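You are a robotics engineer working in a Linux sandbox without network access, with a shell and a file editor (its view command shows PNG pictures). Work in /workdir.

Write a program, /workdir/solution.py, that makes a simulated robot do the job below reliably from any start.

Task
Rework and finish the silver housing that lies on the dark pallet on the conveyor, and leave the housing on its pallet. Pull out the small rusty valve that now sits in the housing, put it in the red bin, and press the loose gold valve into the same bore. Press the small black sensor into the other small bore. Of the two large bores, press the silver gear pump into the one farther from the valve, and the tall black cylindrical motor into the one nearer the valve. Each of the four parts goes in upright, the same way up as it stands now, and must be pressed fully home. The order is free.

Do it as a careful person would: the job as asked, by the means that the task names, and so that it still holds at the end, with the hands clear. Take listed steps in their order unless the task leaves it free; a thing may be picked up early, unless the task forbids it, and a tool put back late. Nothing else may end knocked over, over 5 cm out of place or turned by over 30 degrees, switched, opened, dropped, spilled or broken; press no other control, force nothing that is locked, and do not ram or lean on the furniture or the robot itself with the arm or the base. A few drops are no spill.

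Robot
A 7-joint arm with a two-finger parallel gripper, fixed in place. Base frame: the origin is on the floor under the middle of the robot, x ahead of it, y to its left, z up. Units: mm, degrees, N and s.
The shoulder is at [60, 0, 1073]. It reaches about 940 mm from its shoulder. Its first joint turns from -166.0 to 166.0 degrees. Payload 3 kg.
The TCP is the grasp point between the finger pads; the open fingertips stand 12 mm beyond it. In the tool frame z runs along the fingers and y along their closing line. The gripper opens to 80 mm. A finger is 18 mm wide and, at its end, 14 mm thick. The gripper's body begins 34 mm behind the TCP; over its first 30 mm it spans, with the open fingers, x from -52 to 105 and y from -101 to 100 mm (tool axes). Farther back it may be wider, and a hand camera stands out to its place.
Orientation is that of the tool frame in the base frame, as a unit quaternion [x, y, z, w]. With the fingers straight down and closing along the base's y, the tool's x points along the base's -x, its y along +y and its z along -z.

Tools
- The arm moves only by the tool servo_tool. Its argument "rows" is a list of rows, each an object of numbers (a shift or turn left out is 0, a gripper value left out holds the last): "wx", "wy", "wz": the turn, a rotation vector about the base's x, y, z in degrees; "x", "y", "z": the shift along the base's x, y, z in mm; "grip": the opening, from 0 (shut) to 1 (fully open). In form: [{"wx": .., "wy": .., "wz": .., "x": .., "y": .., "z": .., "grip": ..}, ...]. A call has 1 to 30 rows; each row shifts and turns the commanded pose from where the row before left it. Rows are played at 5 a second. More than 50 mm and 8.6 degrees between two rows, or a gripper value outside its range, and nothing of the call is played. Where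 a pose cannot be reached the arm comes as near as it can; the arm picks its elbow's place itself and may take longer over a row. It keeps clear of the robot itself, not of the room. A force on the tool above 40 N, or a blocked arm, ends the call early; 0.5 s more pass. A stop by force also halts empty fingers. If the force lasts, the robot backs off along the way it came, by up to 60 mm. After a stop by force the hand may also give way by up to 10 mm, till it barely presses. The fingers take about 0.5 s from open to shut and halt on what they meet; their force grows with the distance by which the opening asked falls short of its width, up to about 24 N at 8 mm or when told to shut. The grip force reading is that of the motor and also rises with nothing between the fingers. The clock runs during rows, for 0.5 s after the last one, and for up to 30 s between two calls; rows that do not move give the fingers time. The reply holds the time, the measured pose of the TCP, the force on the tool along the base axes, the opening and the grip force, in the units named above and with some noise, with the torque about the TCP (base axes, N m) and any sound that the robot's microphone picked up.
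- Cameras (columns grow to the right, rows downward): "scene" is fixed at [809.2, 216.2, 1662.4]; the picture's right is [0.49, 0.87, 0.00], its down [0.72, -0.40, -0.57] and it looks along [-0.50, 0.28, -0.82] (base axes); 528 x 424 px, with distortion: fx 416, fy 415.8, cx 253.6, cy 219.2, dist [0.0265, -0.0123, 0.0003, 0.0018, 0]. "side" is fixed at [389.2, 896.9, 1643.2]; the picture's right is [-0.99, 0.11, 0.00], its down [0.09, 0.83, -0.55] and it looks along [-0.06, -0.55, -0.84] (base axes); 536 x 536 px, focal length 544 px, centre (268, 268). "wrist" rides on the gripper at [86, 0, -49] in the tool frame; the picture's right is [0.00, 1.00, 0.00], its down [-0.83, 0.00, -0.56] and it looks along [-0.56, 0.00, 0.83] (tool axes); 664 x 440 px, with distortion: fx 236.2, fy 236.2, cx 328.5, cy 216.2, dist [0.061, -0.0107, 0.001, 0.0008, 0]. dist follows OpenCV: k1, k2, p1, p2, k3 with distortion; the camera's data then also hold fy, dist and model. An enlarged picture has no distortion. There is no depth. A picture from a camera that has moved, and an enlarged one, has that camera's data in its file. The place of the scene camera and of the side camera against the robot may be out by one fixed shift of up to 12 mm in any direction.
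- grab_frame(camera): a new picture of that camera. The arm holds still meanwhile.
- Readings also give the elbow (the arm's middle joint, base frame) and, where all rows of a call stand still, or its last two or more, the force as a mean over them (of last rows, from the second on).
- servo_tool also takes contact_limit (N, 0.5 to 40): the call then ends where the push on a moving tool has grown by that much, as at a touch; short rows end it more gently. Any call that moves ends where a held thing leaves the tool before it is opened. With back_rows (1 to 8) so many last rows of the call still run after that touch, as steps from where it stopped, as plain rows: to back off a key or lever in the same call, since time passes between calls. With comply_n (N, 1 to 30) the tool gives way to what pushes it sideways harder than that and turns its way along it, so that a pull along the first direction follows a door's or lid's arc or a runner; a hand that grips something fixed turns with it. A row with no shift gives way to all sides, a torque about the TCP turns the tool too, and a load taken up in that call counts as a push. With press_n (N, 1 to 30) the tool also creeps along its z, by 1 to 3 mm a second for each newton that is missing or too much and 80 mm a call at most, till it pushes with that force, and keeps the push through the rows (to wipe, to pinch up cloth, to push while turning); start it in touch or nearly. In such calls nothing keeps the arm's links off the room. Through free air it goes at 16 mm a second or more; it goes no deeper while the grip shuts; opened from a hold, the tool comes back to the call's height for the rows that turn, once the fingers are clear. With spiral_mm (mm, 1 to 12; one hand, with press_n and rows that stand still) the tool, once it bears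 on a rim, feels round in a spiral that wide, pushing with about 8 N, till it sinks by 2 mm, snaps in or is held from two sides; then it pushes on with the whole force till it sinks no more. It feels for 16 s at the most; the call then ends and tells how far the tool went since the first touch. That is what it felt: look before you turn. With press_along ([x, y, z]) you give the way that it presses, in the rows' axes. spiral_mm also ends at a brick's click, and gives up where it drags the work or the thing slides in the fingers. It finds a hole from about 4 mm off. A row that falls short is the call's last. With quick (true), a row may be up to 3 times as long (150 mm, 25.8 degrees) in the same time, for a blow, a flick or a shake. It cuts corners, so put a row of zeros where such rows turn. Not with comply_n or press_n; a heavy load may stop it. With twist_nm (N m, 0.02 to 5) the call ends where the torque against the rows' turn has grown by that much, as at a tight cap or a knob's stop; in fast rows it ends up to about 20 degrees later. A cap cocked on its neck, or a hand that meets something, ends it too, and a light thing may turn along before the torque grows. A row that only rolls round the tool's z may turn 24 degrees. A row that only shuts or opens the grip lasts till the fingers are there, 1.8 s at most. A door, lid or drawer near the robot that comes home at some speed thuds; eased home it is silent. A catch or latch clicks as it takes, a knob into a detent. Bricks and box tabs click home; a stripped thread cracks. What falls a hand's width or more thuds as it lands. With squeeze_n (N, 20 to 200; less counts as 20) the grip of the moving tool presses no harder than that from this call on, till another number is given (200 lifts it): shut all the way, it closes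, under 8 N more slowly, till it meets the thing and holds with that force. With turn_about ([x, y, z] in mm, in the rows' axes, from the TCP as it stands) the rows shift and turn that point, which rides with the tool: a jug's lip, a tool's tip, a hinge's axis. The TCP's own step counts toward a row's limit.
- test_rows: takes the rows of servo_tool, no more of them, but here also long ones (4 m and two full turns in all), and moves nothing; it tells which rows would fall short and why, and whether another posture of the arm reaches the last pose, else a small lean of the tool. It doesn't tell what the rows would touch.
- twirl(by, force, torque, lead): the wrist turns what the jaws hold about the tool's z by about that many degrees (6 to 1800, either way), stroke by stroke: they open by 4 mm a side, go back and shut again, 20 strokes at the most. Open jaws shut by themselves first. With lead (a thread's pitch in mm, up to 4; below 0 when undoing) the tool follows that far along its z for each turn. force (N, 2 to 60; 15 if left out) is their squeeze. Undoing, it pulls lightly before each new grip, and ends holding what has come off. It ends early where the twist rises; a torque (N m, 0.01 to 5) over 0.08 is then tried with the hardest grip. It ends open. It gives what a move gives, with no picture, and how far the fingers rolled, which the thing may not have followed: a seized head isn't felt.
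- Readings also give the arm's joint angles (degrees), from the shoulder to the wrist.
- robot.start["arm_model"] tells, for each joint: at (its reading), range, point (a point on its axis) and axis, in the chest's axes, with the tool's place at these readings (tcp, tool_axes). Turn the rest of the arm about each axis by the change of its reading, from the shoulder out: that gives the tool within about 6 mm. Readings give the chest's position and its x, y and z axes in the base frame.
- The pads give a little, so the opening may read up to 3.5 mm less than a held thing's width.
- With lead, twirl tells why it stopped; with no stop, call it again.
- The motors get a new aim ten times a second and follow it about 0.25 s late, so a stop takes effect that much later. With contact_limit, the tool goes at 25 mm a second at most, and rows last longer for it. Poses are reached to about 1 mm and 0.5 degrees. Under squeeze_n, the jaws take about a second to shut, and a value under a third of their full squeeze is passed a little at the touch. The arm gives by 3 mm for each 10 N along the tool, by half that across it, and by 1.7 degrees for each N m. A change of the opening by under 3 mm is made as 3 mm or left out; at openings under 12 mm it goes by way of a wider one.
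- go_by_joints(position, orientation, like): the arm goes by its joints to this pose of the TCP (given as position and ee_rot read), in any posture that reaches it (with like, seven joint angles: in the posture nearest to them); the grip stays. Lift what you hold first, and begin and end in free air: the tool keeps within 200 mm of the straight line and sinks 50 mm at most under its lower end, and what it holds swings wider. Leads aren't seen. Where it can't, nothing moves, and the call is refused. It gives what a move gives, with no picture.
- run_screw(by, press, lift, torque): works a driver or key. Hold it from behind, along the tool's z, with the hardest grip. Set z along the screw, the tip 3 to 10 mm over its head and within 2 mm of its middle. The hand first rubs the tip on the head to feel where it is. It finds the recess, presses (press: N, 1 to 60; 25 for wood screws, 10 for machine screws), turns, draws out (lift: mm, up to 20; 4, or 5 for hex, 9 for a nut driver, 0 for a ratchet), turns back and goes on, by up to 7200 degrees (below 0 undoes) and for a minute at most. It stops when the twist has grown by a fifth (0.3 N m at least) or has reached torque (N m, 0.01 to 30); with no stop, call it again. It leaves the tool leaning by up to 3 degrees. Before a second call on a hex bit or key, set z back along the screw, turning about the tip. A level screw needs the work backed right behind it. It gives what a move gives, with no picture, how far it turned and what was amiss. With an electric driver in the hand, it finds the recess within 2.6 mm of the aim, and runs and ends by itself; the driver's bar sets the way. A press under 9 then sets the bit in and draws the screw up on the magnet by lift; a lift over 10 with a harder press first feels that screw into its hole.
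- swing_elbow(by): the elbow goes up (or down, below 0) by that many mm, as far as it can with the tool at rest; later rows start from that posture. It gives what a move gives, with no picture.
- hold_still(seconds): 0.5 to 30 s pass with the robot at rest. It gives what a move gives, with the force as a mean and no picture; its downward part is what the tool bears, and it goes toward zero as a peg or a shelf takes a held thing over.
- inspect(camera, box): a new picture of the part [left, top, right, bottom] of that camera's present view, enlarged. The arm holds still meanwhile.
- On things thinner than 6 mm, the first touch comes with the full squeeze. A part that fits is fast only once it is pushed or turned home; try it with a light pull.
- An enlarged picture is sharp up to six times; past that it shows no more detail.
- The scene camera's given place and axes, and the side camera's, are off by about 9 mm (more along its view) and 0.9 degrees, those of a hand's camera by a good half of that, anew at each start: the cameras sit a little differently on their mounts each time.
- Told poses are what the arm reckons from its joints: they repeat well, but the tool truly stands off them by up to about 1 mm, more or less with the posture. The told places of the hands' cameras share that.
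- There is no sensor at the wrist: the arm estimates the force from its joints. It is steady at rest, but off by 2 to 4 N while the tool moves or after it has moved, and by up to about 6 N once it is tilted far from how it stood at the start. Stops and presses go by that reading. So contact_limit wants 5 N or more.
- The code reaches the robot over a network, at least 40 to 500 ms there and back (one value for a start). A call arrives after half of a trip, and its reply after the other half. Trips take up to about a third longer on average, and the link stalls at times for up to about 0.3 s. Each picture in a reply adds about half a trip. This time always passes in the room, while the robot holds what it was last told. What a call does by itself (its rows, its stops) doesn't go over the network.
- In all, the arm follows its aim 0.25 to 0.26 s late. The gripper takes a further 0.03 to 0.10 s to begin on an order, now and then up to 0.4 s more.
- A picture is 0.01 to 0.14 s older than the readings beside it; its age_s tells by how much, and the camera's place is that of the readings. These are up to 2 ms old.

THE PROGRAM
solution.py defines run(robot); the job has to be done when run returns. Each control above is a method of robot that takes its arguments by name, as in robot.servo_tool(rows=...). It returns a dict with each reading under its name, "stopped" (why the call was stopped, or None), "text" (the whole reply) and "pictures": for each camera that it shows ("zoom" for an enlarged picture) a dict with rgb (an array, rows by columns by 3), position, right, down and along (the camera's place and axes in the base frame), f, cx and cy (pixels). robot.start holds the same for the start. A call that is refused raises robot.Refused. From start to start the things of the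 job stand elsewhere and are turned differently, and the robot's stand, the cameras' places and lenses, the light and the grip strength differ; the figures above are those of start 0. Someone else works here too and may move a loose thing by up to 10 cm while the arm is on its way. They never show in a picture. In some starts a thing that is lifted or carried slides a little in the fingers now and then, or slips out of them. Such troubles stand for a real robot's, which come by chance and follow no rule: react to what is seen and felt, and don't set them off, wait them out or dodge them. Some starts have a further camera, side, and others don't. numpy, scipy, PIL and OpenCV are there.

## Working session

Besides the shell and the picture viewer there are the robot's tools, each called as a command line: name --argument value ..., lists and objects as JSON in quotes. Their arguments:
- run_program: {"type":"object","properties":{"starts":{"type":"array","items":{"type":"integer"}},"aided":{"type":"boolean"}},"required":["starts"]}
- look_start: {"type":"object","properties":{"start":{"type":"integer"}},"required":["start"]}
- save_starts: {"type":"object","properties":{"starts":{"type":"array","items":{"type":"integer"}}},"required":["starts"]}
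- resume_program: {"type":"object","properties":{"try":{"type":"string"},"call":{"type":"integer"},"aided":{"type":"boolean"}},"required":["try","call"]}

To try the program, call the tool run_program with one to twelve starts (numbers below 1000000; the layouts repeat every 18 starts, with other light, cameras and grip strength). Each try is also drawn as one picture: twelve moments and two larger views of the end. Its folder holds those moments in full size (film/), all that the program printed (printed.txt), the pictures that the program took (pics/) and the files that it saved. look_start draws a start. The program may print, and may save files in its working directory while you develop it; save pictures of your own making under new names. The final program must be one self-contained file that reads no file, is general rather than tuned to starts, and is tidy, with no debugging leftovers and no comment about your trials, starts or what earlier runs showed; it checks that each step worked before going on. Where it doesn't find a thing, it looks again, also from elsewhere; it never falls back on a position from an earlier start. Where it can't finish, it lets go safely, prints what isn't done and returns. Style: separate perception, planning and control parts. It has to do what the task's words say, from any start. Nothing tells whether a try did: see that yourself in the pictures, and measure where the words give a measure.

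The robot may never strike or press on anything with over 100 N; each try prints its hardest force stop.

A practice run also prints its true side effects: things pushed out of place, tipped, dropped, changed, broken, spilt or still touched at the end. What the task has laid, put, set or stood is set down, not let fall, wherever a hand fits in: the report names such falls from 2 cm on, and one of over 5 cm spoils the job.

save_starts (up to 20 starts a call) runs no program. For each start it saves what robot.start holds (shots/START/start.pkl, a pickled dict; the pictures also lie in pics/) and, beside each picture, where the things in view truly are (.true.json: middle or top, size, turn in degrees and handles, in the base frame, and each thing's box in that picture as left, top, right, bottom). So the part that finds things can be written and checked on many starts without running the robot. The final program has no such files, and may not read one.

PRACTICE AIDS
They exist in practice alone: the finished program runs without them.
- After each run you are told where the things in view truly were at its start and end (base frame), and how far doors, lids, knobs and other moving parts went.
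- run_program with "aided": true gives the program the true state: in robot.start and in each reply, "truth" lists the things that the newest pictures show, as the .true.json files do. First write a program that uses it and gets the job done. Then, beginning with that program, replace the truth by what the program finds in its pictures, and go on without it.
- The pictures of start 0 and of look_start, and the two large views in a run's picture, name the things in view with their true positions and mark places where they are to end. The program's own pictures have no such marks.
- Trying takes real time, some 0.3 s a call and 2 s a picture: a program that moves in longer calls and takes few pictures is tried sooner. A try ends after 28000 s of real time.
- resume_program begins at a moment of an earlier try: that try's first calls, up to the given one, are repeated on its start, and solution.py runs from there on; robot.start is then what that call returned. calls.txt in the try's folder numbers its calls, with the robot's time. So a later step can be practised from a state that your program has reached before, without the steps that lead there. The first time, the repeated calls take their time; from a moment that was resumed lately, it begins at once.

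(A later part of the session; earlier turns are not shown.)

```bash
        """The picture's edges as they lie on a level grid of points, and where that is in view."""
        pixels = self.project(grid).astype(np.float32)
        cell = self.scale(grid[len(grid) // 2, len(grid) // 2]) * (grid[0, 1, 0] - grid[0, 0, 0])
        image = cv2.GaussianBlur(self.tones, (0, 0), 0.4 * cell) if cell > 1.2 else self.tones
        flat = cv2.remap(image, pixels, None, cv2.INTER_LINEAR, borderMode=cv2.BORDER_REPLICATE)
        shown = self.shows(pixels)
        return edge_directions(flat * shown[..., None], 1.0) * shown, shown

    def red_patches(self):
        """The convex outlines of the red patches, largest first."""
        red, green, blue = np.moveaxis(cv2.blur(self.rgb.astype(np.float32), (3, 3)), 2, 0)
        mask = (red > 1.6 * np.maximum(green, blue) + 10) & (green < 1.35 * blue + 8)
        mask = cv2.morphologyEx(mask.astype(np.uint8), cv2.MORPH_CLOSE, np.ones((7, 7)))
        contours, _ = cv2.findContours(mask, cv2.RETR_EXTERNAL, cv2.CHAIN_APPROX_SIMPLE)
        hulls = [cv2.convexHull(contour)[:, 0].astype(np.float32) for contour in contours]
        return sorted((hull for hull in hulls if cv2.contourArea(hull) > 200),
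                      key=cv2.contourArea, reverse=True)


def edge_support(shape, frame, views, others=(), blur=0.2, shifts=NO_SHIFT):
    """How well the pictures' edges bear out the pose after each shift: 0 by chance, 1 at best."""
    total, count = np.zeros(len(shifts)), 0
    for view in views:
        points, _, normals = view.outline(shape, frame, others)
        pixels = view.project(carry(frame, points) + shifts[:, None])
        column, row = np.moveaxis(np.clip(pixels.round(), 0, view.size - 1).astype(int), -1, 0)
        edges = view.edges(blur * view.scale(frame[:3, 3]))[row, column]
        total += (edges * (normals[:, 0] - 1j * normals[:, 1]) ** 2).real.sum(1)
        count += len(points)
    return total / max(count, 60)


def best_guess(shape, frames, shifts, views, others=(), blur=0.6):
    """Of these poses, each moved by each shift, the one that the pictures bear out best."""
    scores = np.array([edge_support(shape, frame, views, others, blur, shifts) for frame in frames])
    frame, shift = np.unravel_index(scores.argmax(), scores.shape)
    return shifted(frames[frame], shifts[shift])


def fit_edges(shape, views, state, spread, others=(), reaches=(1.5, 1.0, 0.6, 0.4)):
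    """Draws the shape's edges onto the pictures' edges, looking ever less far for them.

    `state` makes the shape's pose and a camera mount (None: as it is) of a vector, whose
    entries are expected to lie within `spread` of zero. Returns the best state.
    """
    vector = np.zeros(len(spread))
    for reach in reaches:
        frame, mount = state(vector)
        matches = []
        for view in views:
            view.mount = view.mount if mount is None else mount
            points, pixels, normals = view.outline(shape, frame, others)
            if len(points):
                scale = view.scale(carry(frame, points.mean(0)))
                targets, found = view.edges_near(pixels, normals, max(reach * scale, 1.2))
                matches.append((view, points[found], targets[found], normals[found] / scale))
        if not matches:
            break

        def misses(trial):
            place, camera = state(trial)
            return np.concatenate([
                ((view.project(carry(place, points), camera) - targets) * normals).sum(1)
                for view, points, targets, normals in matches])

        miss = misses(vector)
        slopes = np.column_stack([(misses(vector + 0.01 * unit) - miss) / 0.01
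                                  for unit in np.eye(len(vector))])
        step = np.zeros(len(vector))
        for _ in range(6):
            weighted = slopes.T / (1 + ((miss + slopes @ step) / (0.4 * reach)) ** 2)
            step = -np.linalg.solve(weighted @ slopes + np.diag(spread ** -2.0),
                                    weighted @ miss + vector * spread ** -2.0)
        vector = vector + step
    return state(vector)


def fit_pose(shape, guess, views, spread, others=(), blur=0.2):
    """The pose near the guess that the pictures show, after its edge support."""
    reaches = np.array([7, 5, 3, 2]) * blur
    frame, _ = fit_edges(shape, views, lambda step: (guess @ nudge(step), None), spread, others,
                         reaches)
    return edge_support(shape, frame, views, others, blur)[0], frame


def match_layers(layers, views, centre, half, yaws, step, count=1, allowed=None):
    """Searches a level square for a pattern of level edges. Gives the best (score, pose) pairs."""
    axis = np.arange(-half, half + step / 2, step)
    grid = np.stack([*np.meshgrid(axis, axis), np.zeros((len(axis),) * 2)], -1) + centre
    size = cv2.getOptimalDFTSize(len(axis) + int(90 / step))
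    spectra = []
    for height, _, _ in layers:
        edges, seen = zip(*[view.level_edges(grid + height * UP) for view in views])
        edges = sum(edges) / np.maximum(sum(seen), min(len(views), 1.5))
        spectra.append(fft2(edges.astype(np.complex64), (size, size)))
    best, best_yaw = np.full(grid.shape[:2], -1.0), np.zeros(grid.shape[:2])
    for yaw in yaws:
        spin, product = np.exp(1j * np.radians(yaw)), 0
        for spectrum, (_, points, tangents) in zip(spectra, layers):
            spots = (points[:, 0] + 1j * points[:, 1]) * spin / step
            kernel = np.zeros((size, size), np.complex64)
            np.add.at(kernel, (spots.imag.round().astype(int), spots.real.round().astype(int)),
                      -((tangents[:, 0] + 1j * tangents[:, 1]) * spin) ** 2)
            product = product + spectrum * fft2(kernel).conj()
        score = ifft2(product).real[:len(axis), :len(axis)]
        best_yaw[score > best] = yaw
        best = np.maximum(best, score)
    best /= sum(len(points) for _, points, _ in layers)
    if allowed is not None:
        best *= allowed(grid.reshape(-1, 3)).reshape(best.shape)
    found = []
    for _ in range(count):
        row, column = np.unravel_index(best.argmax(), best.shape)
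        found.append((best[row, column], upright(grid[row, column], best_yaw[row, column])))
        cv2.circle(best, (int(column), int(row)), int(12 / step), -1, -1)
    return [(score, frame) for score, frame in found if score > 0.1]


def spot_housing(view, height):
    """Scored guesses at the housing in a wide picture."""
    middle = view.on_level(view.centre, height)
    return match_layers(HOUSING.layers(), [view], middle, 500, range(0, 360, 5), 2.0, 2)


def sight_housing(view, guess):
    """The housing's pose as a closer picture from an uncalibrated camera shows it."""
    found = match_layers(HOUSING.layers(), [view], guess[:3, 3], 150, range(0, 360, 3), 1.25)
    frame = found[0][1] if found else guess
    for blur in (0.6, 0.3):
        support, frame = fit_pose(HOUSING, frame, [view], np.array([4, 4, 15, 1, 1, 3]), blur=blur)
    return support, upright(frame[:3, 3], yaw_of(frame))


def calibrate(sightings, housing, mount, height_doubt):
    """The housing's pose and the hand camera's mount that agree best with all sightings.

    A sighting is a view with the pixels at which it shows the housing's corners.
    """
    def state(vector):
        return housing @ nudge(vector), mount @ nudge(vector[6:])

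    def misses(vector):
        frame, camera = state(vector)
        corners = carry(frame, HOUSING.rim_corners)
        return np.concatenate([vector / spread] + [
            (view.project(corners, camera) - pixels).ravel() / view.scale(frame[:3, 3])
            for view, pixels in sightings])

    spread = np.r_[30, 30, height_doubt, 0.01, 0.01, 5, MOUNT_ERROR]
    rough = least_squares(misses, np.zeros(12), loss="soft_l1").x
    views = [view for view, _ in sightings]
    frame, camera = fit_edges(HOUSING, views, lambda step: state(rough + step), spread)
    return edge_support(HOUSING, frame, views, blur=0.3)[0], frame, camera


def spot_standing(part, views, centre, allowed):
    """Scored guesses at the part, standing on a level."""
    layers = [layer for layer in part.shape.layers() if layer[0] > part.height - 25]
    return match_layers(layers, views, centre, 220, range(0, part.period, 10), 1.0, 3, allowed)


def sight_standing(part, guess, views, others):
    frames = [guess @ upright((0, 0, 0), spin) for spin in range(0, part.period, 6)]
    frame = best_guess(part.shape, frames, level_shifts(6, 0.75), views, others)
    fits = [fit_pose(part.shape, frame @ upright((0, 0, 0), spin), views, STANDING, others)
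            for spin in (0, 180)]
    return max(fits, key=lambda fit: fit[0])


def sight_held(part, tool, held, view, others):
    """The part's pose in the tool's frame. It may have slid down or swung between the pads."""
    level = np.cross(tool[:3, 1], UP)
    shifts = np.array([aside * level - down * UP for aside in np.arange(-1.5, 2, 0.75)
                       for down in np.arange(-6, 26, 0.75)])
    frames = [tool @ pose(turn=(0, swing, 0)) @ held for swing in np.arange(-4.5, 5, 1.5)]
    guess = inverse(tool) @ best_guess(part.shape, frames, shifts, [view], others)
    frame, _ = fit_edges(
        part.shape, [view],
        lambda step: (tool @ nudge(step) @ guess @ upright((0, 0, 0), step[6]), None),
        np.array([0.5, 0.3, 0.5, 0.2, 1, 0.2, 5]), others)
    return edge_support(part.shape, frame, [view], others)[0], inverse(tool) @ frame


def spot_bin(view, floor):
    """Poses of the bin, standing at this height, that would show as the picture's red patches."""
    def misfit(state, patch):
        pixels = view.project(carry(upright((*state[:2], floor), state[2]), BIN.corners))
        hull = cv2.convexHull(np.clip(pixels, 0, view.size).astype(np.float32))
        shared, _ = cv2.intersectConvexConvex(hull, patch)
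        return 1 - shared / (cv2.contourArea(hull) + cv2.contourArea(patch) - shared)

    for patch in view.red_patches()[:3]:
        middle = view.on_level((patch.min(0) + patch.max(0)) / 2, floor + 45)[:2]
        starts = [np.array([*middle, yaw]) for yaw in range(0, 360, 45)]
        fits = [minimize(misfit, start, (patch,), "Nelder-Mead", tol=0.2,
                         options={"initial_simplex": start + 15 * np.eye(4, 3)})
                for start in starts]
        best = min(fits, key=lambda fit: fit.fun)
        if best.fun < 0.5:
            yield upright((*best.x[:2], floor), best.x[2])


def sight_bin(guess, view, others=()):
    frames = [guess @ upright((0, 0, 0), end + spin) for end in (0, 180) for spin in (-3, 0, 3)]
    frame = best_guess(BIN, frames, level_shifts(9, 1.5), [view], others, blur=1.5)
    return fit_pose(BIN, frame, [view], STANDING, others, blur=0.6)
E
python - <<'E'
s=open('/workdir/src/a_model.py').read()
s=s.replace('''                                   for _, radius in circles])

    def outline''','''                                   for _, radius in circles])
        self.rim_corners = self.corners[self.corners[:, 2] > 0][::3]

    def outline''')
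s=s.replace("import itertools\nfrom dataclasses import dataclass, field","import heapq\nimport itertools\nfrom collections import Counter\nfrom dataclasses import dataclass, field, replace")
open('/workdir/src/a_model.py','w').write(s)
E
cat > src/c_plan.py <<'E'


# ======================================================================================
# Planning: from poses to grasps, routes and the order of work
# ======================================================================================

SHOULDER_AHEAD = 60.0
SHOULDER_HEIGHT = 1073.0
WRIST_BEHIND = 207.0       # the wrist's bend lies this far behind the TCP ...
WRIST_ASIDE = 88.0         # ... and this far off the tool's axis
WRIST_REACH = 708.0
TWIST_RANGE = (75.0, 375.0)        # of the tool's azimuth, from the bearing of the arm
ROOMY = 8.0                # a clearance that leaves nothing to wish for
TIGHT = 2.5                # the least clearance that is accepted
TRAVEL_CLEARANCE = 20.0
TILTS = (0, -10, 10, -20, 20, -30, 30, -40, 40)
SPINS = range(0, 360, 15)


def tool_pose(position, azimuth, tilt=0.0, roll=0.0):
    """The tool pointing down with its x along `azimuth`; `tilt` swings it towards its x."""
    result = pose(position)
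    turn = Rotation.from_euler("ZXY", (azimuth, roll, -tilt), degrees=True)
    result[:3, :3] = turn.as_matrix() * (1, -1, -1)
    return result


def arm_bearing(position):
    return bearing(position - (SHOULDER_AHEAD, 0, 0))


def tool_state(tool):
    """Position, azimuth, tilt and roll. The azimuth's cut lies where the wrist cannot turn."""
    azimuth, roll, tilt = Rotation.from_matrix(tool[:3, :3] * (1, -1, -1)).as_euler("ZXY", True)
    return np.r_[tool[:3, 3], wrap(azimuth, arm_bearing(tool[:3, 3]) + 45), -tilt, roll]


def blend(start, end, step, turn_step, eased=False):
    """Poses that lead from one to the other by steps of at most that size."""
    first, last = tool_state(start), tool_state(end)
    steps = max(gap(start, end) / step, np.abs(last - first)[3:].sum() / turn_step, 1)
    count = int(np.ceil(steps * (np.pi / 2 if eased and steps > 1 else 1)))
    shares = np.arange(1, count + 1) / count
    shares = (1 - np.cos(np.pi * shares)) / 2 if eased else shares
    return [tool_pose(state[:3], *state[3:]) for state in first + np.outer(shares, last - first)]


def in_reach(tool):
    axis = tool[:3, 2]
    wrist = tool[:3, 3] - WRIST_BEHIND * axis - (SHOULDER_AHEAD, 0, SHOULDER_HEIGHT)
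    along = wrist @ axis
    stretch = np.hypot(along, np.linalg.norm(wrist - along * axis) - WRIST_ASIDE)
    twist = wrap(bearing(tool[:3, 1]) + 90 - arm_bearing(tool[:3, 3]), 45)
    return stretch < WRIST_REACH and TWIST_RANGE[0] < twist < TWIST_RANGE[1]


def tip_depth(tool):
    """How far the fingertips reach below the TCP."""
    return FINGERTIP * -tool[2, 2] + FINGER_HALF_WIDTH * abs(tool[2, 0])


@lru_cache(None)
def hand_points(opening):
    """Points all over the hand, and how many of the first of them are the fingers'."""
    finger_points = surface_points(fingers(opening), 4)
    points = [finger_points, surface_points(HAND_BODY, 7), surface_points(WRIST, 15)]
    return np.vstack(points), len(finger_points)


class Obstacles:
    """Measures from points to a set of columns."""

    def __init__(self, columns):
        rows = [(*column.frame[:2, 3], *column.frame[:2, 0], *column.half, column.rounding,
                 column.top, column.bottom) for column in columns]
        self.table = np.array(rows, np.float32).T[..., None]

    def offsets(self, points):
        """For each column and point: how far it lies beside, and above or below, the column."""
        x, y, cos, sin, half_x, half_y, rounding, top, bottom = self.table
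        points = points.astype(np.float32)
        east, north = points[:, 0] - x, points[:, 1] - y
        along = np.abs(cos * east + sin * north) - half_x
        across = np.abs(cos * north - sin * east) - half_y
        return (self._distance(along, across) - rounding,
                np.maximum(points[:, 2] - top, bottom - points[:, 2]))

    @staticmethod
    def _distance(first, second):
        outside = np.sqrt(np.maximum(first, 0) ** 2 + np.maximum(second, 0) ** 2)
        return outside + np.minimum(np.maximum(first, second), 0)

    def distances(self, points):
        return self._distance(*self.offsets(points)).min(0)

    def lift(self, points, clearance):
        """How far the points have to rise to pass with this clearance."""
        aside, above = self.offsets(points)
        return float(np.where(aside < clearance, clearance - above, 0).max(initial=0))


class Stances:
    """Rates poses of the open hand about a part: the lower the cost, the better."""

    def __init__(self, world, part, opening):
        self.obstacles = Obstacles(world.obstacles(but=part) + world.machinery())
        self.part, self.conveyor = part, world.conveyor
        self.points, self.finger_count = hand_points(opening)
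        self._costs = {}

    def cost(self, tool, frame):
        key = (np.round(tool[:3] * (100, 100, 100, 2)) + 0).tobytes()
        if key not in self._costs:
            self._costs[key] = self._rate(tool, frame)
        return self._costs[key]

    def _rate(self, tool, frame):
        carry_height = self.conveyor[2, 3] + RIM_HEIGHT + 30 + tool[2, 3] - frame[2, 3]
        if not (in_reach(tool) and in_reach(at_height(tool, carry_height))):
            return np.inf
        points = carry(tool, self.points)
        tips = points[:self.finger_count, 2]
        tips[:] = np.maximum(tips, tips.min() + ROOMY)      # they are meant to end near the ground
        own = Obstacles([footprint(self.part, frame)]).distances(points[self.finger_count:]).min()
        clearance = min(self.obstacles.distances(points).min(), own + 3, ROOMY)
        if clearance < TIGHT:
            return np.inf
        camera_aside = abs(wrap(bearing(tool[:3, 1]) + 180 - yaw_of(self.conveyor)))
        return ROOMY - clearance + 0.003 * camera_aside


@dataclass(frozen=True)
class Grasp:
    tool: np.ndarray
    held: np.ndarray       # the part's pose in the tool's frame
    width: float
    opening: float
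    cost: float = 0.0


@dataclass(frozen=True)
class Move:
    grasp: Grasp
    target: np.ndarray     # the part's pose at the end
    cost: float

    @property
    def release(self):
        return self.target @ inverse(self.grasp.held)


def grasps(part, frame):
    """Ways to take a standing part by its head."""
    opening = min(round(2 * part.radius + 12), FULL_OPENING)
    for closing, tilt, (rank, tips) in itertools.product(part.closings, TILTS,
                                                         enumerate(part.tip_heights)):
        tool = tool_pose(frame[:3, 3], yaw_of(frame) + closing + 90, tilt)
        tool = shifted(tool, UP * (tips + tip_depth(tool)))
        yield Grasp(tool, inverse(tool) @ frame, part.width, opening, 0.06 * abs(tilt) + rank)


def spun(frame, position):
    """The pose moved to this place and turned about the vertical in steps."""
    turned = shifted(frame, -frame[:3, 3])
    return [upright(position, spin) @ turned for spin in SPINS]


def seat_targets(world, part, frame):
    position = world.seat(world.bores[part])[:3, 3]
    return [(target, 0.0) for target in spun(upright(position, yaw_of(frame)), position)]


def bin_targets(world, part, frame):
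    """Poses on the bin's floor, and a little over it in case the hand cannot get down."""
    corners = carry(frame, part.shape.corners) - frame[:3, 3]
    middle = np.linalg.norm(corners.mean(0)[:2])
    spots = block((-45, -25, 0, 25) if middle < 10 else (-25, 0, 25), (-12, 0, 12), (0, 6, 14, 28))
    return [(shifted(target, -(target @ inverse(frame))[:3, :3] @ corners.mean(0) * (1, 1, 0)),
             0.7 * spot[2] + 0.01 * np.linalg.norm(spot[:2]))
            for spot in spots
            for target in spun(frame, carry(world.bin, spot + UP * (BIN_FLOOR - corners[:, 2].min())))]


def pallet_targets(world, part, frame):
    """Free spots on the pallet for a standing part."""
    spots = carry(world.conveyor, block(range(-100, 101, 20), (-100, 100), (0,)))
    room = Obstacles(world.obstacles(but=part)[1:]).offsets(spots)
    room = np.where(room[1] < -1, room[0], np.inf).min(0) - part.radius
    return [(target, 0.002 * np.linalg.norm(spot - frame[:3, 3]))
            for spot in spots[room > 1] for target in spun(upright(spot, yaw_of(frame)), spot)]


def job_targets(world, part, frame):
    return (bin_targets if part is OLD_VALVE else seat_targets)(world, part, frame)


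def moves(world, part, options, targets, in_hand=False):
    """The ways to bring a part to one of the targets by one of the grasps, cheapest first."""
    stances = lru_cache(None)(lambda opening: Stances(world, part, opening))
    frames, penalties = map(np.array, zip(*targets)) if targets else (np.zeros((0, 4, 4)), 0)
    queue = []
    for number, grasp in enumerate(options):
        source = grasp.tool @ grasp.held
        pick = 0 if in_hand else stances(grasp.opening).cost(grasp.tool, source)
        if pick < np.inf:
            cosines = ((frames[:, :3, :3] * source[:3, :3]).sum((1, 2)) - 1) / 2
            least = grasp.cost + pick + penalties + 0.5 * np.arccos(cosines.clip(-1, 1))
            queue += [(cost, False, number, index, grasp) for index, cost in enumerate(least)]
    heapq.heapify(queue)
    while queue:
        cost, rated, number, index, grasp = heapq.heappop(queue)
        move = Move(grasp, frames[index], cost)
        if rated:
            yield move
        elif (place := stances(grasp.opening).cost(move.release, move.target)) < np.inf:
            twist = abs(tool_state(move.release)[3] - tool_state(grasp.tool)[3])
            heapq.heappush(queue, (cost + place + 0.003 * twist, True, number, index, grasp))


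def job_moves(world, part):
    frame = world.parts[part]
    return moves(world, part, grasps(part, frame), job_targets(world, part, frame))


def next_part(world, waiting):
    """The part to begin with so that the hand has room for all of them."""
    @lru_cache(None)
    def cost(part, before):
        parts = {other: world.seat(world.bores[other]) if other in before else frame
                 for other, frame in world.parts.items()
                 if not (other is OLD_VALVE and other in before)}
        move = next(job_moves(replace(world, parts=parts), part), None)
        return 100 if move is None else move.cost

    best_total, best = np.inf, waiting[0]
    for order in itertools.permutations(waiting):
        if OLD_VALVE in order and VALVE in order[:order.index(OLD_VALVE)]:
            continue
        total = 0
        for position, part in enumerate(order):
            total += max(cost(part, frozenset(order[:position])) - 4, 0)
            if total > best_total - 1:
                break
        else:
            best_total, best = total, order[0]
    return best


def travel_obstacles(world, load):
    """An empty hand keeps above whatever may stand on the pallet; a load passes what is known."""
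    if load is not None:
        return Obstacles(world.obstacles())
    tallest = SEAT_HEIGHT + MOTOR.height
    return Obstacles(world.obstacles() + [slab(world.conveyor, (-150, 150), (-150, 150), tallest)])


def route(world, start, goal, load=None):
    """Waypoints up from the start and across to a pose over the goal.

    `load` gives the points of a held part in the tool's frame.
    """
    points = hand_points(FULL_OPENING)[0][::3]
    points = points if load is None else np.vstack([points, load])
    below, machinery = travel_obstacles(world, load), Obstacles(world.machinery())
    line = world.conveyor
    first, last = tool_state(start), tool_state(goal)
    detour = carry(line, (carry(inverse(line), first[:3])[0], -70, first[2] - line[2, 3]))
    halfway = carry(line, (carry(inverse(line), last[:3])[0], -40, last[2] - line[2, 3]))
    options = []
    for vias in ([], [tool_pose(halfway, (first[3] + last[3]) / 2)], [tool_pose(detour, first[3])]):
        legs = [start, *vias, goal]
        path = [start] + [tool for one, other in zip(legs, legs[1:])
                          for tool in blend(one, other, 20, 12)]
        height = max([tool[2, 3] + lift for tool in path
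                      if (lift := below.lift(carry(tool, points), TRAVEL_CLEARANCE)) > 0], default=0)
        path, legs = ([at_height(tool, max(tool[2, 3], height)) for tool in poses]
                      for poses in (path, legs))
        intrusion = sum(max(0, -machinery.distances(carry(tool, points)).min()) for tool in path)
        if intrusion == 0:
            return legs
        options.append((intrusion, legs))
    return min(options, key=lambda option: option[0])[1]


def viewing_pose(world, target, side, distance, slant, tilt=0.0):
    """The hand camera at this distance from the target, `side` degrees round from the robot's side.

    Gives None where the hand cannot go.
    """
    azimuth = yaw_of(world.conveyor) - 90 + side
    eye = carry(upright(target, azimuth) @ pose(turn=(0, slant, 0)), distance * UP)
    tool = tool_pose(eye, azimuth, tilt) @ pose(-HAND_CAMERA)
    points = hand_points(FULL_OPENING)[0]
    lift = travel_obstacles(world, None).lift(carry(tool, points), TRAVEL_CLEARANCE)
    tool = shifted(tool, lift * UP)
    free = Obstacles(world.machinery()).distances(carry(tool, points)).min() > TIGHT
    return tool if free and in_reach(tool) else None


def viewing_poses(world, target, sides, distance, slant):
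    """A pose for each side from which the target can be looked at."""
    poses = []
    for side in sides:
        choices = (viewing_pose(world, target, side, distance, slant, tilt) for tilt in (0, -20, 15))
        poses += itertools.islice((tool for tool in choices if tool is not None), 1)
    return poses


def calibration_poses(world):
    """Views of the housing that differ in twist, tilt and distance."""
    middle = carry(world.housing, RIM_HEIGHT * UP)
    poses = [viewing_pose(world, middle, *view) for view in (
        (0, 280, 22, 0), (0, 240, 45, -25), (0, 220, 10, 15), (-60, 220, 25, 0), (45, 240, 40, -15),
        (90, 210, 25, 0), (150, 210, 20, 0))]
    return [tool for tool in poses if tool is not None]


def lookouts(tool):
    """Poses near the start, drawn in towards the robot, that change what all cameras see."""
    state = tool_state(tool)
    for swing in (0, -30, 30):
        frame = upright((SHOULDER_AHEAD, 0, 0), arm_bearing(state[:3]) + swing)
        yield tool_pose(carry(frame, (370, 0, state[2])), yaw_of(frame) + 180, -15)


def pressing_pose(world, part, point, like):
    """The pose in which the shut fingertips touch this point from above, turned nearly as `like`."""
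    stances, azimuth = Stances(world, part, 0), tool_state(like)[3]
    frame = shifted(upright(point), -(part.height if part else 0) * UP)
    options = []
    for spin, tilt in itertools.product(SPINS, TILTS):
        tool = tool_pose(point, azimuth + spin, tilt)
        tool = tool @ pose((FINGER_HALF_WIDTH * np.sign(tilt), 0, -FINGERTIP))
        options.append((0.1 * abs(tilt) + 0.01 * abs(wrap(spin)), tool))
    best_cost, best = np.inf, None
    for cost, tool in sorted(options, key=lambda option: option[0]):
        if cost < best_cost and (cost := cost + stances.cost(tool, frame)) < best_cost:
            best_cost, best = cost, tool
    return best
E
cat > src/d_control.py <<'E'


# ======================================================================================
# Control: the arm, the gripper and the cameras
# ======================================================================================

MOST_ROWS = 30
TOUCH = 8.0
PRESS = 26.0


def rows_along(poses):
    names = ("x", "y", "z", "wx", "wy", "wz")
    return [dict(zip(names, map(float, (*(end - start)[:3, 3], *turn_between(start, end)))))
            for start, end in zip(poses, poses[1:])]


class Arm:
    """Moves the tool. Each move starts from the measured pose, so that errors do not add up."""

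    def __init__(self, robot):
        self.robot, self.reading = robot, robot.start

    @property
    def pose(self):
        result = pose(self.reading["position"])
        result[:3, :3] = Rotation.from_quat(self.reading["ee_rot"]).as_matrix()
        return result

    @property
    def opening(self):
        return self.reading["width"]

    def _play(self, rows, **options):
        """Plays the rows and tells why they were stopped, if they were."""
        for first in range(0, len(rows), MOST_ROWS):
            self.reading = self.robot.servo_tool(rows=rows[first:first + MOST_ROWS], **options)
            if self.reading["stopped"]:
                break
        return self.reading["stopped"]

    def can_follow(self, waypoints):
        poses = [self.pose]
        for waypoint in waypoints:
            poses += blend(poses[-1], waypoint, 400, 60)
        return "fall short" not in self.robot.test_rows(rows=rows_along(poses)[:MOST_ROWS])["text"]

    def move(self, goal, step=35.0, tolerance=3.0):
        """Goes through free air until the goal is reached within the tolerance."""
        for _ in range(4):
            turn = np.linalg.norm(turn_between(self.pose, goal))
            if gap(self.pose, goal) < tolerance and turn < 0.6 * tolerance:
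                return
            poses = [self.pose, *blend(self.pose, goal, step, 7.5, eased=True)]
            if stop := self._play(rows_along(poses)):
                raise Setback(f"a move was stopped: {stop}")
        if gap(self.pose, goal) > 6:
            raise Setback("the arm does not reach where it has to go")

    def feel(self, goal, force=TOUCH, step=2.0):
        """Goes slowly towards the goal. Tells whether it met that much resistance on the way."""
        poses = [self.pose, *blend(self.pose, goal, step, 2)]
        stop = self._play(rows_along(poses), contact_limit=force)
        if stop and "left the tool" in stop:
            raise Setback("the part left the fingers")
        return bool(stop)

    def grip(self, opening):
        self._play([{"grip": opening / FULL_OPENING}])


@lru_cache(None)
def hand_shape(opening):
    return Shape(*fingers(opening + 1), HAND_BODY[0], spacing=100)


class Cameras:
    """Takes pictures and knows where they were taken from."""

    def __init__(self, robot, arm):
        self.robot, self.arm = robot, arm
        self.first = robot.start["pictures"]
        self.on_tool = inverse(arm.pose) @ camera_pose(self.first["wrist"])
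        self.mount = np.eye(4)

    def lens(self, name="wrist", tool=None):
        """The camera's geometry, with the tool where it is or at this pose."""
        tool = self.arm.pose if tool is None else tool
        blockers = [(hand_shape(round(self.arm.opening)), tool)]
        if name == "wrist":
            return Lens(self.first[name], tool @ self.on_tool, self.mount, blockers)
        return Lens(self.first[name], camera_pose(self.first[name]), np.eye(4), blockers)

    def wide(self, name="wrist"):
        lens = self.lens(name)
        return View(self.robot.grab_frame(camera=name)["pictures"][name], lens.mount, lens.blockers)

    def close_up(self, points, margin, name="wrist"):
        """An enlarged picture of these points with so many mm around them."""
        lens = self.lens(name)
        pixels = lens.project(points)
        low, high = pixels.min(0), pixels.max(0)
        border = margin * lens.scale(points.mean(0))
        size = np.clip(high - low + 2 * border, lens.size / 6, lens.size)
        corner = np.clip((low + high - size) / 2, 0, lens.size - size)
        reply = self.robot.inspect(camera=name, box=[int(side) for side in (*corner, *corner + size)])
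        return View(reply["pictures"]["zoom"], lens.mount, lens.blockers)
E
cat > src/e_job.py <<'E'


# ======================================================================================
# The job
# ======================================================================================

HOME_TOLERANCE = 1.5
TRIES = 5                  # setbacks after which a part is given up
# Where the foot is tried, from the bore's middle, when it catches on the rim.
PECKS = np.vstack([NO_SHIFT, ring(1.8, 0, 6)[[0, 3, 1, 4, 2, 5]], ring(3.5, 0, 8)])


class Job:
    """What looking and working share: the robot, the world and the part in the hand."""

    def __init__(self, robot):
        self.arm = Arm(robot)
        self.cameras = Cameras(robot, self.arm)
        self.world = None
        self.part = self.grasp = None

    def travel(self, goal):
        """Goes up and across to a pose over the goal."""
        load = None if self.part is None else carry(self.grasp.held, self.part.shape.corners)
        for waypoint in route(self.world, self.arm.pose, goal, load):
            self.arm.move(waypoint, 35 if load is None else 22)


class Scout:
    """Moves the hand camera about to keep the world up to date."""

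    def __init__(self, job):
        self.job, self.arm, self.cameras = job, job.arm, job.cameras
        self.sightings = []

    @property
    def world(self):
        return self.job.world

    def spot_housing(self):
        """A rough pose of the housing from any camera. Moves the arm while none shows it."""
        for lookout in (self.arm.pose, *lookouts(self.arm.pose)):
            self.arm.move(lookout)
            views = {name: self.cameras.wide(name) for name in self.cameras.first}
            for height in USUAL_HEIGHTS:
                guesses = [(score, name, guess) for name, view in views.items()
                           for score, guess in spot_housing(view, height)]
                for _, name, guess in sorted(guesses, key=lambda entry: -entry[0])[:3]:
                    view = self.cameras.close_up(carry(guess, HOUSING.corners), 40, name)
                    support, frame = sight_housing(view, guess)
                    if support > SURE:
                        return frame
        raise Setback("the housing is not in sight")

    def find_housing(self):
        """Locates the housing and, by looking at it from several sides, the hand camera."""
        rough = self.spot_housing()
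        self.job.world = self.world or World(rough)
        self.world.housing, self.sightings = rough, []
        visited = 0
        while visited < len(poses := calibration_poses(self.world)):
            self.job.travel(poses[visited])
            visited += 1
            corners = carry(self.world.housing, HOUSING.rim_corners)
            view = self.cameras.close_up(corners, 25 if self.sightings else 70)
            support, frame = sight_housing(view, self.world.housing)
            if support > SURE:
                self.world.housing = self.world.housing if self.sightings else frame
                self.sightings.append((view, view.project(carry(frame, HOUSING.rim_corners))))
        self.calibrate(height_doubt=30)

    def calibrate(self, height_doubt):
        if len(self.sightings) >= 3:
            support, housing, mount = calibrate(self.sightings, self.world.housing,
                                                self.cameras.mount, height_doubt)
            if support > SURE:
                self.world.housing, self.cameras.mount = housing, mount
                return
        self.sightings = []
        raise Setback("the views of the housing do not agree")

    def check_housing(self, others=()):
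        """Follows a small shift of the housing. Tells whether it is still seen there."""
        view = self.cameras.close_up(carry(self.world.housing, HOUSING.rim_corners), 12)
        support, frame = fit_pose(HOUSING, self.world.housing, [view], STANDING,
                                  [*self.world.blockers(but=HOUSING), *others], blur=0.3)
        if support > SURE:
            self.world.housing = frame
        return support > SURE

    def viewpoints(self, part, frame):
        """Poses from which the part would show well: the present one if it will do, then others."""
        def share(tool):
            return self.cameras.lens(tool=tool).share_in_view(part.shape, frame, others)

        others = self.world.blockers(but=part)
        unhidden = 0.55 if frame[2, 3] > self.world.housing[2, 3] + 10 else 0.8
        if share(self.arm.pose) > unhidden:
            yield self.arm.pose
        head = carry(frame, (0, 0, part.height))
        poses = viewing_poses(self.world, head, (0, 45, -45, 90, -90, 135), 170, 25)
        yield from sorted(poses, key=lambda tool: -round(share(tool), 1))

    def sight(self, part, guess):
        """Takes a close look for the part about the guess, from where the hand is."""
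        view = self.cameras.close_up(carry(guess, part.shape.corners), 8)
        return sight_standing(part, guess, [view], self.world.blockers(but=part))

    def examine(self, part, guess, looks):
        """Notes the part's pose if it is seen about the guess, and tells whether it was."""
        for tool in itertools.islice(self.viewpoints(part, guess), looks):
            if gap(tool, self.arm.pose) > 1:
                self.job.travel(tool)
            support, frame = self.sight(part, guess)
            if support > SURE:
                self.world.parts[part] = frame
                return True
        return False

    def overviews(self, sides):
        middle = carry(self.world.conveyor, 40 * UP)
        return viewing_poses(self.world, middle, sides, 290, 20)

    def take_stock(self):
        """Checks that everything is where it was, and searches for what is not."""
        if self.sightings:
            self.job.travel(self.overviews((0, 45, 90))[0])
        if not (self.sightings and self.check_housing()):
            self.find_housing()
        for part, frame in list(self.world.parts.items()):
            if not (part is OLD_VALVE and part in self.world.done or self.examine(part, frame, 2)):
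                del self.world.parts[part]
                self.world.done.discard(part)
        for sides in ((0, 90), (-60, 45, 150)):
            if lost := [part for part in ALL_PARTS if part not in self.world.parts]:
                self.search_pallet(lost, sides)

    def search_pallet(self, lost, sides):
        views = []
        for tool in self.overviews(sides):
            self.job.travel(tool)
            views.append(self.cameras.wide())
        for part in lost:
            for guess in self.guesses(part, views):
                if self.examine(part, guess, 2):
                    break

    def guesses(self, part, views):
        world = self.world
        if part is OLD_VALVE and not world.bores:
            for bore in SMALL_BORES:
                world.assign_bores(bore)
                yield world.seat(bore)
            world.bores = {}
            return
        taken = Obstacles([footprint(other, frame) for other, frame in world.parts.items()]
                          + [slab(world.housing, (-90, 90), (-60, 60), 1)])
        pallet = Obstacles(world.supports()[:1])

        def allowed(points):
            return (pallet.offsets(points)[0][0] < 0) & (taken.offsets(points)[0].min(0) > 5)

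        for _, guess in spot_standing(part, views, world.housing[:3, 3], allowed):
            yield guess
        if part in world.bores:
            yield world.seat(world.bores[part])

    def check_bin(self, guess, others=()):
        view = self.cameras.close_up(carry(guess, BIN.corners), 20)
        support, frame = sight_bin(guess, view, others)
        if support > SURE:
            self.world.bin = frame
        return support > SURE

    def bin_guesses(self):
        """Where to look for the bin: where it was, where a fixed camera sees red, along the line."""
        line = shifted(self.world.conveyor, -TRAY_DEPTH * UP)
        if self.world.bin is not None:
            yield self.world.bin[:3, 3]
        for name in self.cameras.first:
            for guess in spot_bin(self.cameras.wide(name), line[2, 3]):
                along, across, _ = carry(inverse(line), guess[:3, 3])
                if abs(across) < 120:
                    yield carry(line, (along, 0, 0))
        yield from carry(line, block((300, 500, -300, -500), (0,), (0,)))

    def find_bin(self):
        for place in self.bin_guesses():
            for tool in viewing_poses(self.world, place, (0, -45, 45), 270, 15)[:2]:
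                self.job.travel(tool)
                if any(map(self.check_bin, spot_bin(self.cameras.wide(), place[2]))):
                    return
        raise Setback("the red bin is not in sight")


class Fitter:
    """Handles the parts."""

    def __init__(self, job, scout):
        self.job, self.scout, self.arm = job, scout, job.arm

    @property
    def world(self):
        return self.job.world

    def touch(self, part, point, force, depth):
        """Pushes shut fingertips down on this point. Gives the height at which they were stopped."""
        tool = pressing_pose(self.world, part, point, self.arm.pose)
        if tool is None:
            raise Setback("the fingertips have no room to press")
        self.job.travel(tool)
        self.arm.grip(0)
        self.arm.move(shifted(tool, 12 * UP), 20, tolerance=0.8)
        met = self.arm.feel(shifted(tool, -depth * UP), force, 1.5)
        height = self.arm.pose[2, 3] - tip_depth(self.arm.pose)
        self.arm.move(shifted(tool, 20 * UP), 15, tolerance=5)
        self.arm.grip(FULL_OPENING)
        return height if met else -np.inf

    def feel_height(self):
        """Settles the housing's height, which pictures tell least well, by touching an empty rim."""
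        bore = self.world.bores[SENSOR]
        rim = carry(self.world.seat(bore), STEM_LENGTH * UP)
        rise = self.touch(None, rim, TOUCH, 10) - rim[2]
        if abs(rise) < 6:
            self.world.housing = shifted(self.world.housing, rise * UP)
            self.world.parts = {part: shifted(frame, rise * UP)
                                for part, frame in self.world.parts.items()}
            self.scout.calibrate(height_doubt=0.01)

    def choose(self, options, in_hand=False):
        """The first of the moves that the arm itself finds within its reach."""
        for move in itertools.islice(options, 40):
            grasp = move.grasp
            approach = [] if in_hand else [*route(self.world, self.arm.pose, grasp.tool), grasp.tool]
            carried = [shifted(grasp.tool, 60 * UP), shifted(move.release, 60 * UP), move.release]
            if self.arm.can_follow(approach + carried[in_hand:]):
                return move
        raise Setback("no grasp has room and is within reach")

    def aim(self, part, grasp):
        """The grasp, corrected by a look from where the hand is."""
        planned = grasp.tool @ grasp.held
        support, frame = self.scout.sight(part, planned)
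        if support < SURE or gap(frame, planned) > 3:
            raise Setback(f"the {part.name} is no longer where it was")
        self.world.parts[part] = frame
        return replace(grasp, tool=shifted(grasp.tool, frame[:3, 3] - planned[:3, 3]))

    def pick(self, part, grasp):
        self.job.travel(grasp.tool)
        grasp = self.aim(part, grasp)
        top = footprint(part, self.world.parts[part]).top
        self.arm.move(at_height(grasp.tool, top + 12 + tip_depth(grasp.tool)), 25, tolerance=1)
        grasp = self.aim(part, grasp)
        self.arm.grip(grasp.opening)
        if self.arm.feel(grasp.tool, step=4):
            raise Setback(f"the hand met something on its way down to the {part.name}")
        self.arm.move(grasp.tool, 4, tolerance=0.6)
        source = self.world.parts.pop(part)
        self.arm.grip(0)
        self.job.part = part
        self.job.grasp = replace(grasp, held=inverse(self.arm.pose) @ source)
        self.arm.move(shifted(grasp.tool, (STEM_LENGTH + 7) * UP), 8)
        self.check_hold()

    def check_hold(self):
        """Makes sure that the part is in the fingers and measures how it sits there."""
        part, grasp, tool = self.job.part, self.job.grasp, self.arm.pose
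        if abs(self.arm.opening - grasp.width) > 7:
            raise Setback(f"the {part.name} is not in the fingers")
        corners = carry(tool @ grasp.held, part.shape.corners)
        view = self.job.cameras.close_up(np.vstack([corners, corners - 15 * UP]), 3)
        support, held = sight_held(part, tool, grasp.held, view, self.world.blockers())
        self.job.grasp = replace(grasp, tool=tool, held=held if support > SURE else grasp.held)

    def holding_at(self, frame):
        """The tool's pose that puts the held part at this pose."""
        return frame @ inverse(self.job.grasp.held)

    def let_go(self):
        part, grasp = self.job.part, self.job.grasp
        self.world.parts[part] = self.arm.pose @ grasp.held
        self.job.part = None
        self.arm.grip(grasp.opening)
        top = footprint(part, self.world.parts[part]).top
        self.arm.move(at_height(self.arm.pose, top + 12 + tip_depth(self.arm.pose)), 10, tolerance=5)
        self.arm.grip(FULL_OPENING)

    def set_down(self, target):
        """Lowers the held part until it is borne, and lets go."""
        self.job.travel(self.holding_at(target))
        self.check_hold()
        self.arm.move(self.holding_at(shifted(target, 25 * UP)), 15, tolerance=1)
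        self.arm.feel(self.holding_at(shifted(target, -4 * UP)), step=2.5)
        self.let_go()

    def insert(self, target):
        """Finds the bore with the held part's foot and pushes the part in."""
        part = self.job.part
        self.job.travel(self.holding_at(shifted(target, STEM_LENGTH * UP)))
        self.check_hold()
        self.arm.move(self.holding_at(shifted(target, (STEM_LENGTH + 15) * UP)), 15, tolerance=1)
        self.check_hold()
        self.scout.check_housing([(part.shape, self.arm.pose @ self.job.grasp.held)])
        target = shifted(target, self.world.seat(self.world.bores[part])[:3, 3] - target[:3, 3])
        for peck in PECKS:
            seat = shifted(target, peck)
            self.arm.move(self.holding_at(shifted(seat, (STEM_LENGTH + 4) * UP)), 4, tolerance=0.5)
            self.arm.feel(self.holding_at(shifted(seat, -6 * UP)))
            self.check_hold()
            if (self.arm.pose @ self.job.grasp.held)[2, 3] < seat[2, 3] + STEM_LENGTH - 8:
                self.let_go()
                self.world.parts[part] = target
                return
        raise Setback(f"the {part.name} does not enter its bore")

    def press_home(self, part):
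        top = carry(self.world.parts[part], part.height * UP)
        home = self.world.seat(self.world.bores[part])[2, 3] + part.height
        height = self.touch(part, top, PRESS, top[2] - home + 16)
        if not -4 < height - home < HOME_TOLERANCE:
            raise Setback(f"the {part.name} is not home")
        self.world.parts[part] = at_height(self.world.parts[part], home - part.height)

    def fit(self, part):
        if not self.world.in_bore(part):
            move = self.choose(job_moves(self.world, part))
            self.pick(part, move.grasp)
            self.insert(move.target)
        self.press_home(part)

    def discard(self, part):
        move = self.choose(job_moves(self.world, part))
        self.pick(part, move.grasp)
        self.job.travel(self.holding_at(move.target))
        expected = self.world.bin
        if not self.scout.check_bin(expected, [(part.shape, self.arm.pose @ self.job.grasp.held)]):
            self.scout.find_bin()
        self.check_hold()
        self.set_down(self.replan(bin_targets))
        if not self.scout.examine(part, self.world.parts.pop(part), 2):
            raise Setback(f"the {part.name} is not seen in the bin")

    def replan(self, targets):
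        """A target for the part as it is held now."""
        part, grasp = self.job.part, replace(self.job.grasp, tool=self.arm.pose)
        options = moves(self.world, part, [grasp], targets(self.world, part, grasp.tool @ grasp.held),
                        in_hand=True)
        return self.choose(options, in_hand=True).target

    def recover(self):
        """Empties the hand safely and draws it up."""
        if self.job.part is not None and self.arm.opening > 5:
            self.arm.move(shifted(self.arm.pose, 30 * UP), 10, tolerance=10)
            self.set_down(self.replan(pallet_targets))
        self.job.part = None
        self.job.travel(self.arm.pose)
        self.arm.grip(FULL_OPENING)


def waiting_parts(world, setbacks):
    """The parts that can be worked on now, in the order preferred."""
    parts = [part for part in (OLD_VALVE, *NEW_PARTS) if part in world.parts and world.bores
             and part not in world.done and setbacks[part] < TRIES]
    if world.in_bore(OLD_VALVE) and OLD_VALVE not in parts:
        return [part for part in parts if part is not VALVE]
    return parts


def run(robot):
    job = Job(robot)
    scout = Scout(job)
    fitter = Fitter(job, scout)
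    setbacks, height_felt, part = Counter(), False, None
    while setbacks[None] < TRIES:
        try:
            part = None
            fitter.recover() if job.world else None
            scout.take_stock()
            waiting = waiting_parts(job.world, setbacks)
            if not waiting:
                break
            if not height_felt:
                height_felt = True
                fitter.feel_height()
            if OLD_VALVE in waiting:
                scout.find_bin()
            part = next_part(job.world, waiting)
            (fitter.discard if part is OLD_VALVE else fitter.fit)(part)
            job.world.done.add(part)
        except (Setback, robot.Refused) as setback:
            print(f"Setback: {setback}")
            setbacks[part] += 1
    undone = [part.name for part in ALL_PARTS if not job.world or part not in job.world.done]
    print("Not done: " + ", ".join(undone) if undone else "The housing is finished.")
E
python - <<'E'
s=open('/workdir/src/c_plan.py').read()
s=s.replace('''        own = Obstacles([footprint(self.part, frame)]).distances(points[self.finger_count:]).min()
        clearance = min(self.obstacles.distances(points).min(), own + 3, ROOMY)
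''','''        clearance = min(self.obstacles.distances(points).min(), ROOMY)
        if self.part is not None:
            own = Obstacles([footprint(self.part, frame)])
            clearance = min(clearance, own.distances(points[self.finger_count:]).min() + 3)
''')
open('/workdir/src/c_plan.py','w').write(s)
E
cat > src/z_dev.py <<'E'


# ---------------- dev tail ----------------
import time as _t, pickle as _pk, builtins as _b, traceback as _tb
_run = run
_LOG = None; _JOB = [None]; _REC = []; _TRUTH = {}
def _log(*a):
    j = _JOB[0]
    _b.print('%6.1f' % (j.arm.reading['time_s'] if j else 0), *a, file=_LOG, flush=True)
def _loc(f):
    w = _JOB[0].world
    if w is None: return np.round(f[:3, 3], 1)
    g = inverse(w.conveyor) @ f
    return '(%.1f %.1f %.1f|y%.0f l%.1f)' % (*g[:3, 3], yaw_of(g), lean_of(g))
def _tl(f):
    s = tool_state(f); w = _JOB[0].world
    return '[%.1f %.1f %.1f az%.1f t%.1f r%.1f]' % (*(carry(inverse(w.conveyor), s[:3]) if w else s[:3]), *s[3:])
_NAMES = {'rusty valve': 'rusty valve with a torn seal', 'gold valve': 'non-return valve', 'sensor': 'clutch sensor', 'gear pump': 'gear pump', 'motor': 'pump motor'}
def _err(part, f):
    t = _TRUTH.get(_NAMES[part.name])
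    if not t: return ''
    return 'err %s tilt %s' % (np.round(carry(f, UP * part.height / 2) - t['centre'], 1), t['tilt'])
def _draw(tag, view, shape, f, others=()):
    im = (255 * (view.rgb / 255) ** .7).astype(np.uint8)
    for q in view.outline(shape, f, others)[1]: cv2.circle(im, tuple(np.round(q * 16).astype(int).tolist()), 14, (255, 0, 255), -1, cv2.LINE_AA, 4)
    cv2.putText(im, tag, (4, 22), 0, .7, (0, 255, 0), 2)
    _draw.n += 1; cv2.imwrite('ov_%03d.jpg' % _draw.n, im[..., ::-1], [1, 80]); return '#%d' % _draw.n
_draw.n = 0
def _pic(v): return dict(rgb=v.rgb, size=v.size, focal=v.focal, centre=v.centre, dist=v.distortion, told=v.told, mount=v.mount)
def _wrap(owner, name, after=None, before=None):
    f = owner[name] if isinstance(owner, dict) else getattr(owner, name)
    def g(*a, **k):
        if before: before(*a, **k)
        t = _t.process_time(); r = f(*a, **k)
        if after: after(r, _t.process_time() - t, *a, **k)
        return r
    if isinstance(owner, dict): owner[name] = g
    else: setattr(owner, name, g)
def _install(G):
    _wrap(Job, '__init__', lambda r, t, s, *a: _JOB.__setitem__(0, s))
    _wrap(G, 'sight_housing', lambda r, t, v, g: _log('sight_housing %.2f' % r[0], np.round(r[1][:3, 3], 1), round(yaw_of(r[1]), 1), 'cpu%.1f' % t))
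    _wrap(G, 'calibrate', lambda r, t, *a: _log('calibrate %.2f' % r[0], np.round(r[1][:3, 3], 1), round(yaw_of(r[1]), 2), np.round(r[2][:3, 3], 1), np.round(turn_between(np.eye(4), r[2]), 2)))
    for n in ('sight_standing', 'sight_lying'):
        if n in G: _wrap(G, n, lambda r, t, p, g, V, o, n=n: _log(' ', n, p.name, '%.2f' % r[0], _loc(r[1]), 'moved %.1f' % gap(g, r[1]), _err(p, r[1]), _draw('%s %.2f' % (p.name, r[0]), V[-1], p.shape, r[1], o), 'cpu%.1f' % t))
    def held(r, t, p, tool, h, v, o):
        d = (tool @ r[1])[:3, 3] - (tool @ h)[:3, 3]
        _log('  held', p.name, '%.2f' % r[0], _loc(tool @ r[1]), 'foot change', np.round(d, 1), _err(p, tool @ r[1]), _draw('held %.2f' % r[0], v, p.shape, tool @ r[1], o), 'cpu%.1f' % t)
        if RECORD: _REC.append(dict(kind='held', part=p.name, tool=tool, held=h, view=_pic(v), opening=_JOB[0].arm.opening, truth=dict(_TRUTH), housing=_JOB[0].world.housing))
    _wrap(G, 'sight_held', held)
    _wrap(G, 'sight_bin', lambda r, t, g, v, o=(): _log('  bin %.2f' % r[0], _loc(r[1]), _draw('bin %.2f' % r[0], v, BIN, r[1], o)))
    _wrap(G, 'next_part', lambda r, t, *a: _log('NEXT', r.name, 'cpu%.1f' % t))
    _wrap(Scout, 'check_housing', lambda r, t, s, *a: _log('  housing', r, np.round(s.world.housing[:3, 3], 2), round(yaw_of(s.world.housing), 2)))
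    _wrap(Fitter, 'choose', lambda r, t, *a, **k: _log('move cost %.1f' % r.cost, _tl(r.grasp.tool), _tl(r.release), 'cpu%.1f' % t))
    _wrap(Fitter, 'touch', lambda r, t, s, p, pt, *a: _log('touch', p and p.name, 'rise %.1f' % (r - pt[2])))
    _wrap(Arm, 'feel', lambda r, t, s, g, *a, **k: _log('  feel', r, _tl(s.pose), 'goal', _tl(g), s.reading['wrist_force'], s.opening))
    _wrap(Arm, 'grip', lambda r, t, s, o: _log('  grip', o, s.opening, _tl(s.pose)) if o == 0 else None)
    _wrap(Arm, 'can_follow', lambda r, t, *a: None if r else _log('  cannot follow'))
    _wrap(Arm, '_play', lambda r, t, s, *a, **k: _log('  !!', _tl(s.pose), [l for l in s.reading['text'].split('\n') if 'reach' in l or 'heard' in l or 'stopped' in l]) if (r and 'contact_limit' not in k) or 'heard' in s.reading['text'] or 'out of reach' in s.reading['text'] else None)
class _Spy:
    def __init__(s, r): s._r = r; s.start = r.start; s.Refused = r.Refused
    def __getattr__(s, n):
        f = getattr(s._r, n)
        def g(**k):
            r = f(**k)
            if r.get('pictures'): _TRUTH.update({x['name']: x for x in r.get('truth') or []})
            return r
        return g
RECORD = True
def print(*a):
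    _b.print(*a); _log('PRINT', *a)
def run(robot):
    global _LOG
    _LOG = open('log.txt', 'w'); np.set_printoptions(suppress=True)
    if not hasattr(_install, 'done'): _install(globals()); _install.done = 1
    try: _run(_Spy(robot))
    except Exception: _log(_tb.format_exc()); raise
    finally:
        if _REC: _pk.dump(_REC, open('rec.pkl', 'wb'))
E
cat > build.sh <<'E'
#!/bin/bash
cd /workdir; cat src/a_model.py src/b_percept.py src/c_plan.py src/d_control.py src/e_job.py > core.py
if [ "$1" = final ]; then cp core.py solution.py; else cat core.py src/z_dev.py $2 > solution.py; fi
python -c "import solution"
E
chmod +x build.sh; ./build.sh; wc -l core.py
cat > t9.py <<'E'
from core import *
import pickle,json,time,sys
NAMES={OLD_VALVE:'rusty valve with a torn seal',VALVE:'non-return valve',SENSOR:'clutch sensor',PUMP:'gear pump',MOTOR:'pump motor'}
def world_of(st):
    d=pickle.load(open(f'shots/{st}/start.pkl','rb')); seen={}
    for c in d['pictures']:
        for t in json.load(open(f'shots/{st}/pics/000_{c}.true.json'))['things']: seen[t['name']]=t
    H=np.array(seen['motor bore of housing four four one six']['top'])-[37.5,-12,22]
    w=World(upright(H,-45)); w.assign_bores(SMALL_BORES[0])
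    for p,n in NAMES.items():
        t=seen[n]; w.parts[p]=upright([*t['centre'][:2],t['foot_top_z'][0]],t['yaw'])
    t=seen['red reject bin']; w.bin=upright([*t['centre'][:2],810],t['yaw']+90)
    return w,d
def tl(w,f):
    s=tool_state(f); return '[%.0f %.0f %.0f az%.0f t%.0f]'%(*carry(inverse(w.conveyor),s[:3]),*s[3:5])
if __name__=='__main__':
  for st in map(int,sys.argv[1:]):
    w,d=world_of(st); waiting=[OLD_VALVE,*NEW_PARTS]; print('==',st,len(calibration_poses(w)),len(hand_points(80)[0]))
    while waiting:
        t=time.time(); p=next_part(w,waiting); t1=time.time()-t; m=next(job_moves(w,p),None)
        print('  ',p.name,m and (round(m.cost,1),tl(w,m.grasp.tool),tl(w,m.release)),round(t1,1))
        waiting.remove(p); w.parts[p]=m.target
E
export OMP_NUM_THREADS=1 OPENBLAS_NUM_THREADS=1; python t9.py 0 1 8
```

```text
1557 core.py
== 0 7 2760
   rusty valve (np.float64(2.3), '[58 -34 65 az195 t-10]', '[271 35 -19 az195 t-10]') 7.8
   gold valve (np.float64(0.2), '[80 94 42 az195 t-0]', '[58 -34 64 az195 t-0]') 2.5
   sensor (np.float64(7.2), '[-7 89 51 az157 t30]', '[0 -36 73 az157 t30]') 1.2
   gear pump (np.float64(0.0), '[-80 -95 56 az225 t-0]', '[-45 5 78 az225 t-0]') 0.5
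   motor (np.float64(0.0), '[-80 97 99 az225 t-0]', '[35 18 121 az225 t-0]') 0.2
== 1 6 2760
   rusty valve (np.float64(2.4), '[58 -34 65 az195 t-10]', '[336 10 -19 az210 t-10]') 1.8
   gold valve (np.float64(0.2), '[80 94 42 az195 t-0]', '[58 -34 64 az195 t-0]') 0.4
   sensor (np.float64(0.4), '[17 -114 42 az299 t-0]', '[0 -36 64 az299 t-0]') 0.3
   gear pump (np.float64(0.0), '[-80 -95 56 az225 t-0]', '[-45 5 78 az225 t-0]') 0.2
   motor (np.float64(2.2), '[-80 97 110 az225 t-20]', '[35 18 132 az225 t-20]') 0.1
== 8 7 2760
   rusty valve (np.float64(3.0), '[58 -34 65 az315 t-10]', '[329 22 -19 az330 t-10]') 2.7
   gold valve (np.float64(0.2), '[80 94 42 az195 t-0]', '[58 -34 64 az195 t-0]') 0.9
   sensor (np.float64(3.8), '[-18 108 45 az340 t-30]', '[-0 -36 67 az340 t-30]') 0.8
   gear pump (np.float64(0.0), '[-80 -96 56 az225 t-0]', '[-45 5 78 az225 t-0]') 0.7
   motor (np.float64(0.0), '[-80 97 99 az225 t-0]', '[35 18 121 az225 t-0]') 0.3
```

```bash
cd /workdir && wc -l src/*.py
```

```text
  373 src/a_model.py
  340 src/b_percept.py
  341 src/c_plan.py
  107 src/d_control.py
  396 src/e_job.py
   78 src/z_dev.py
 1635 total
```

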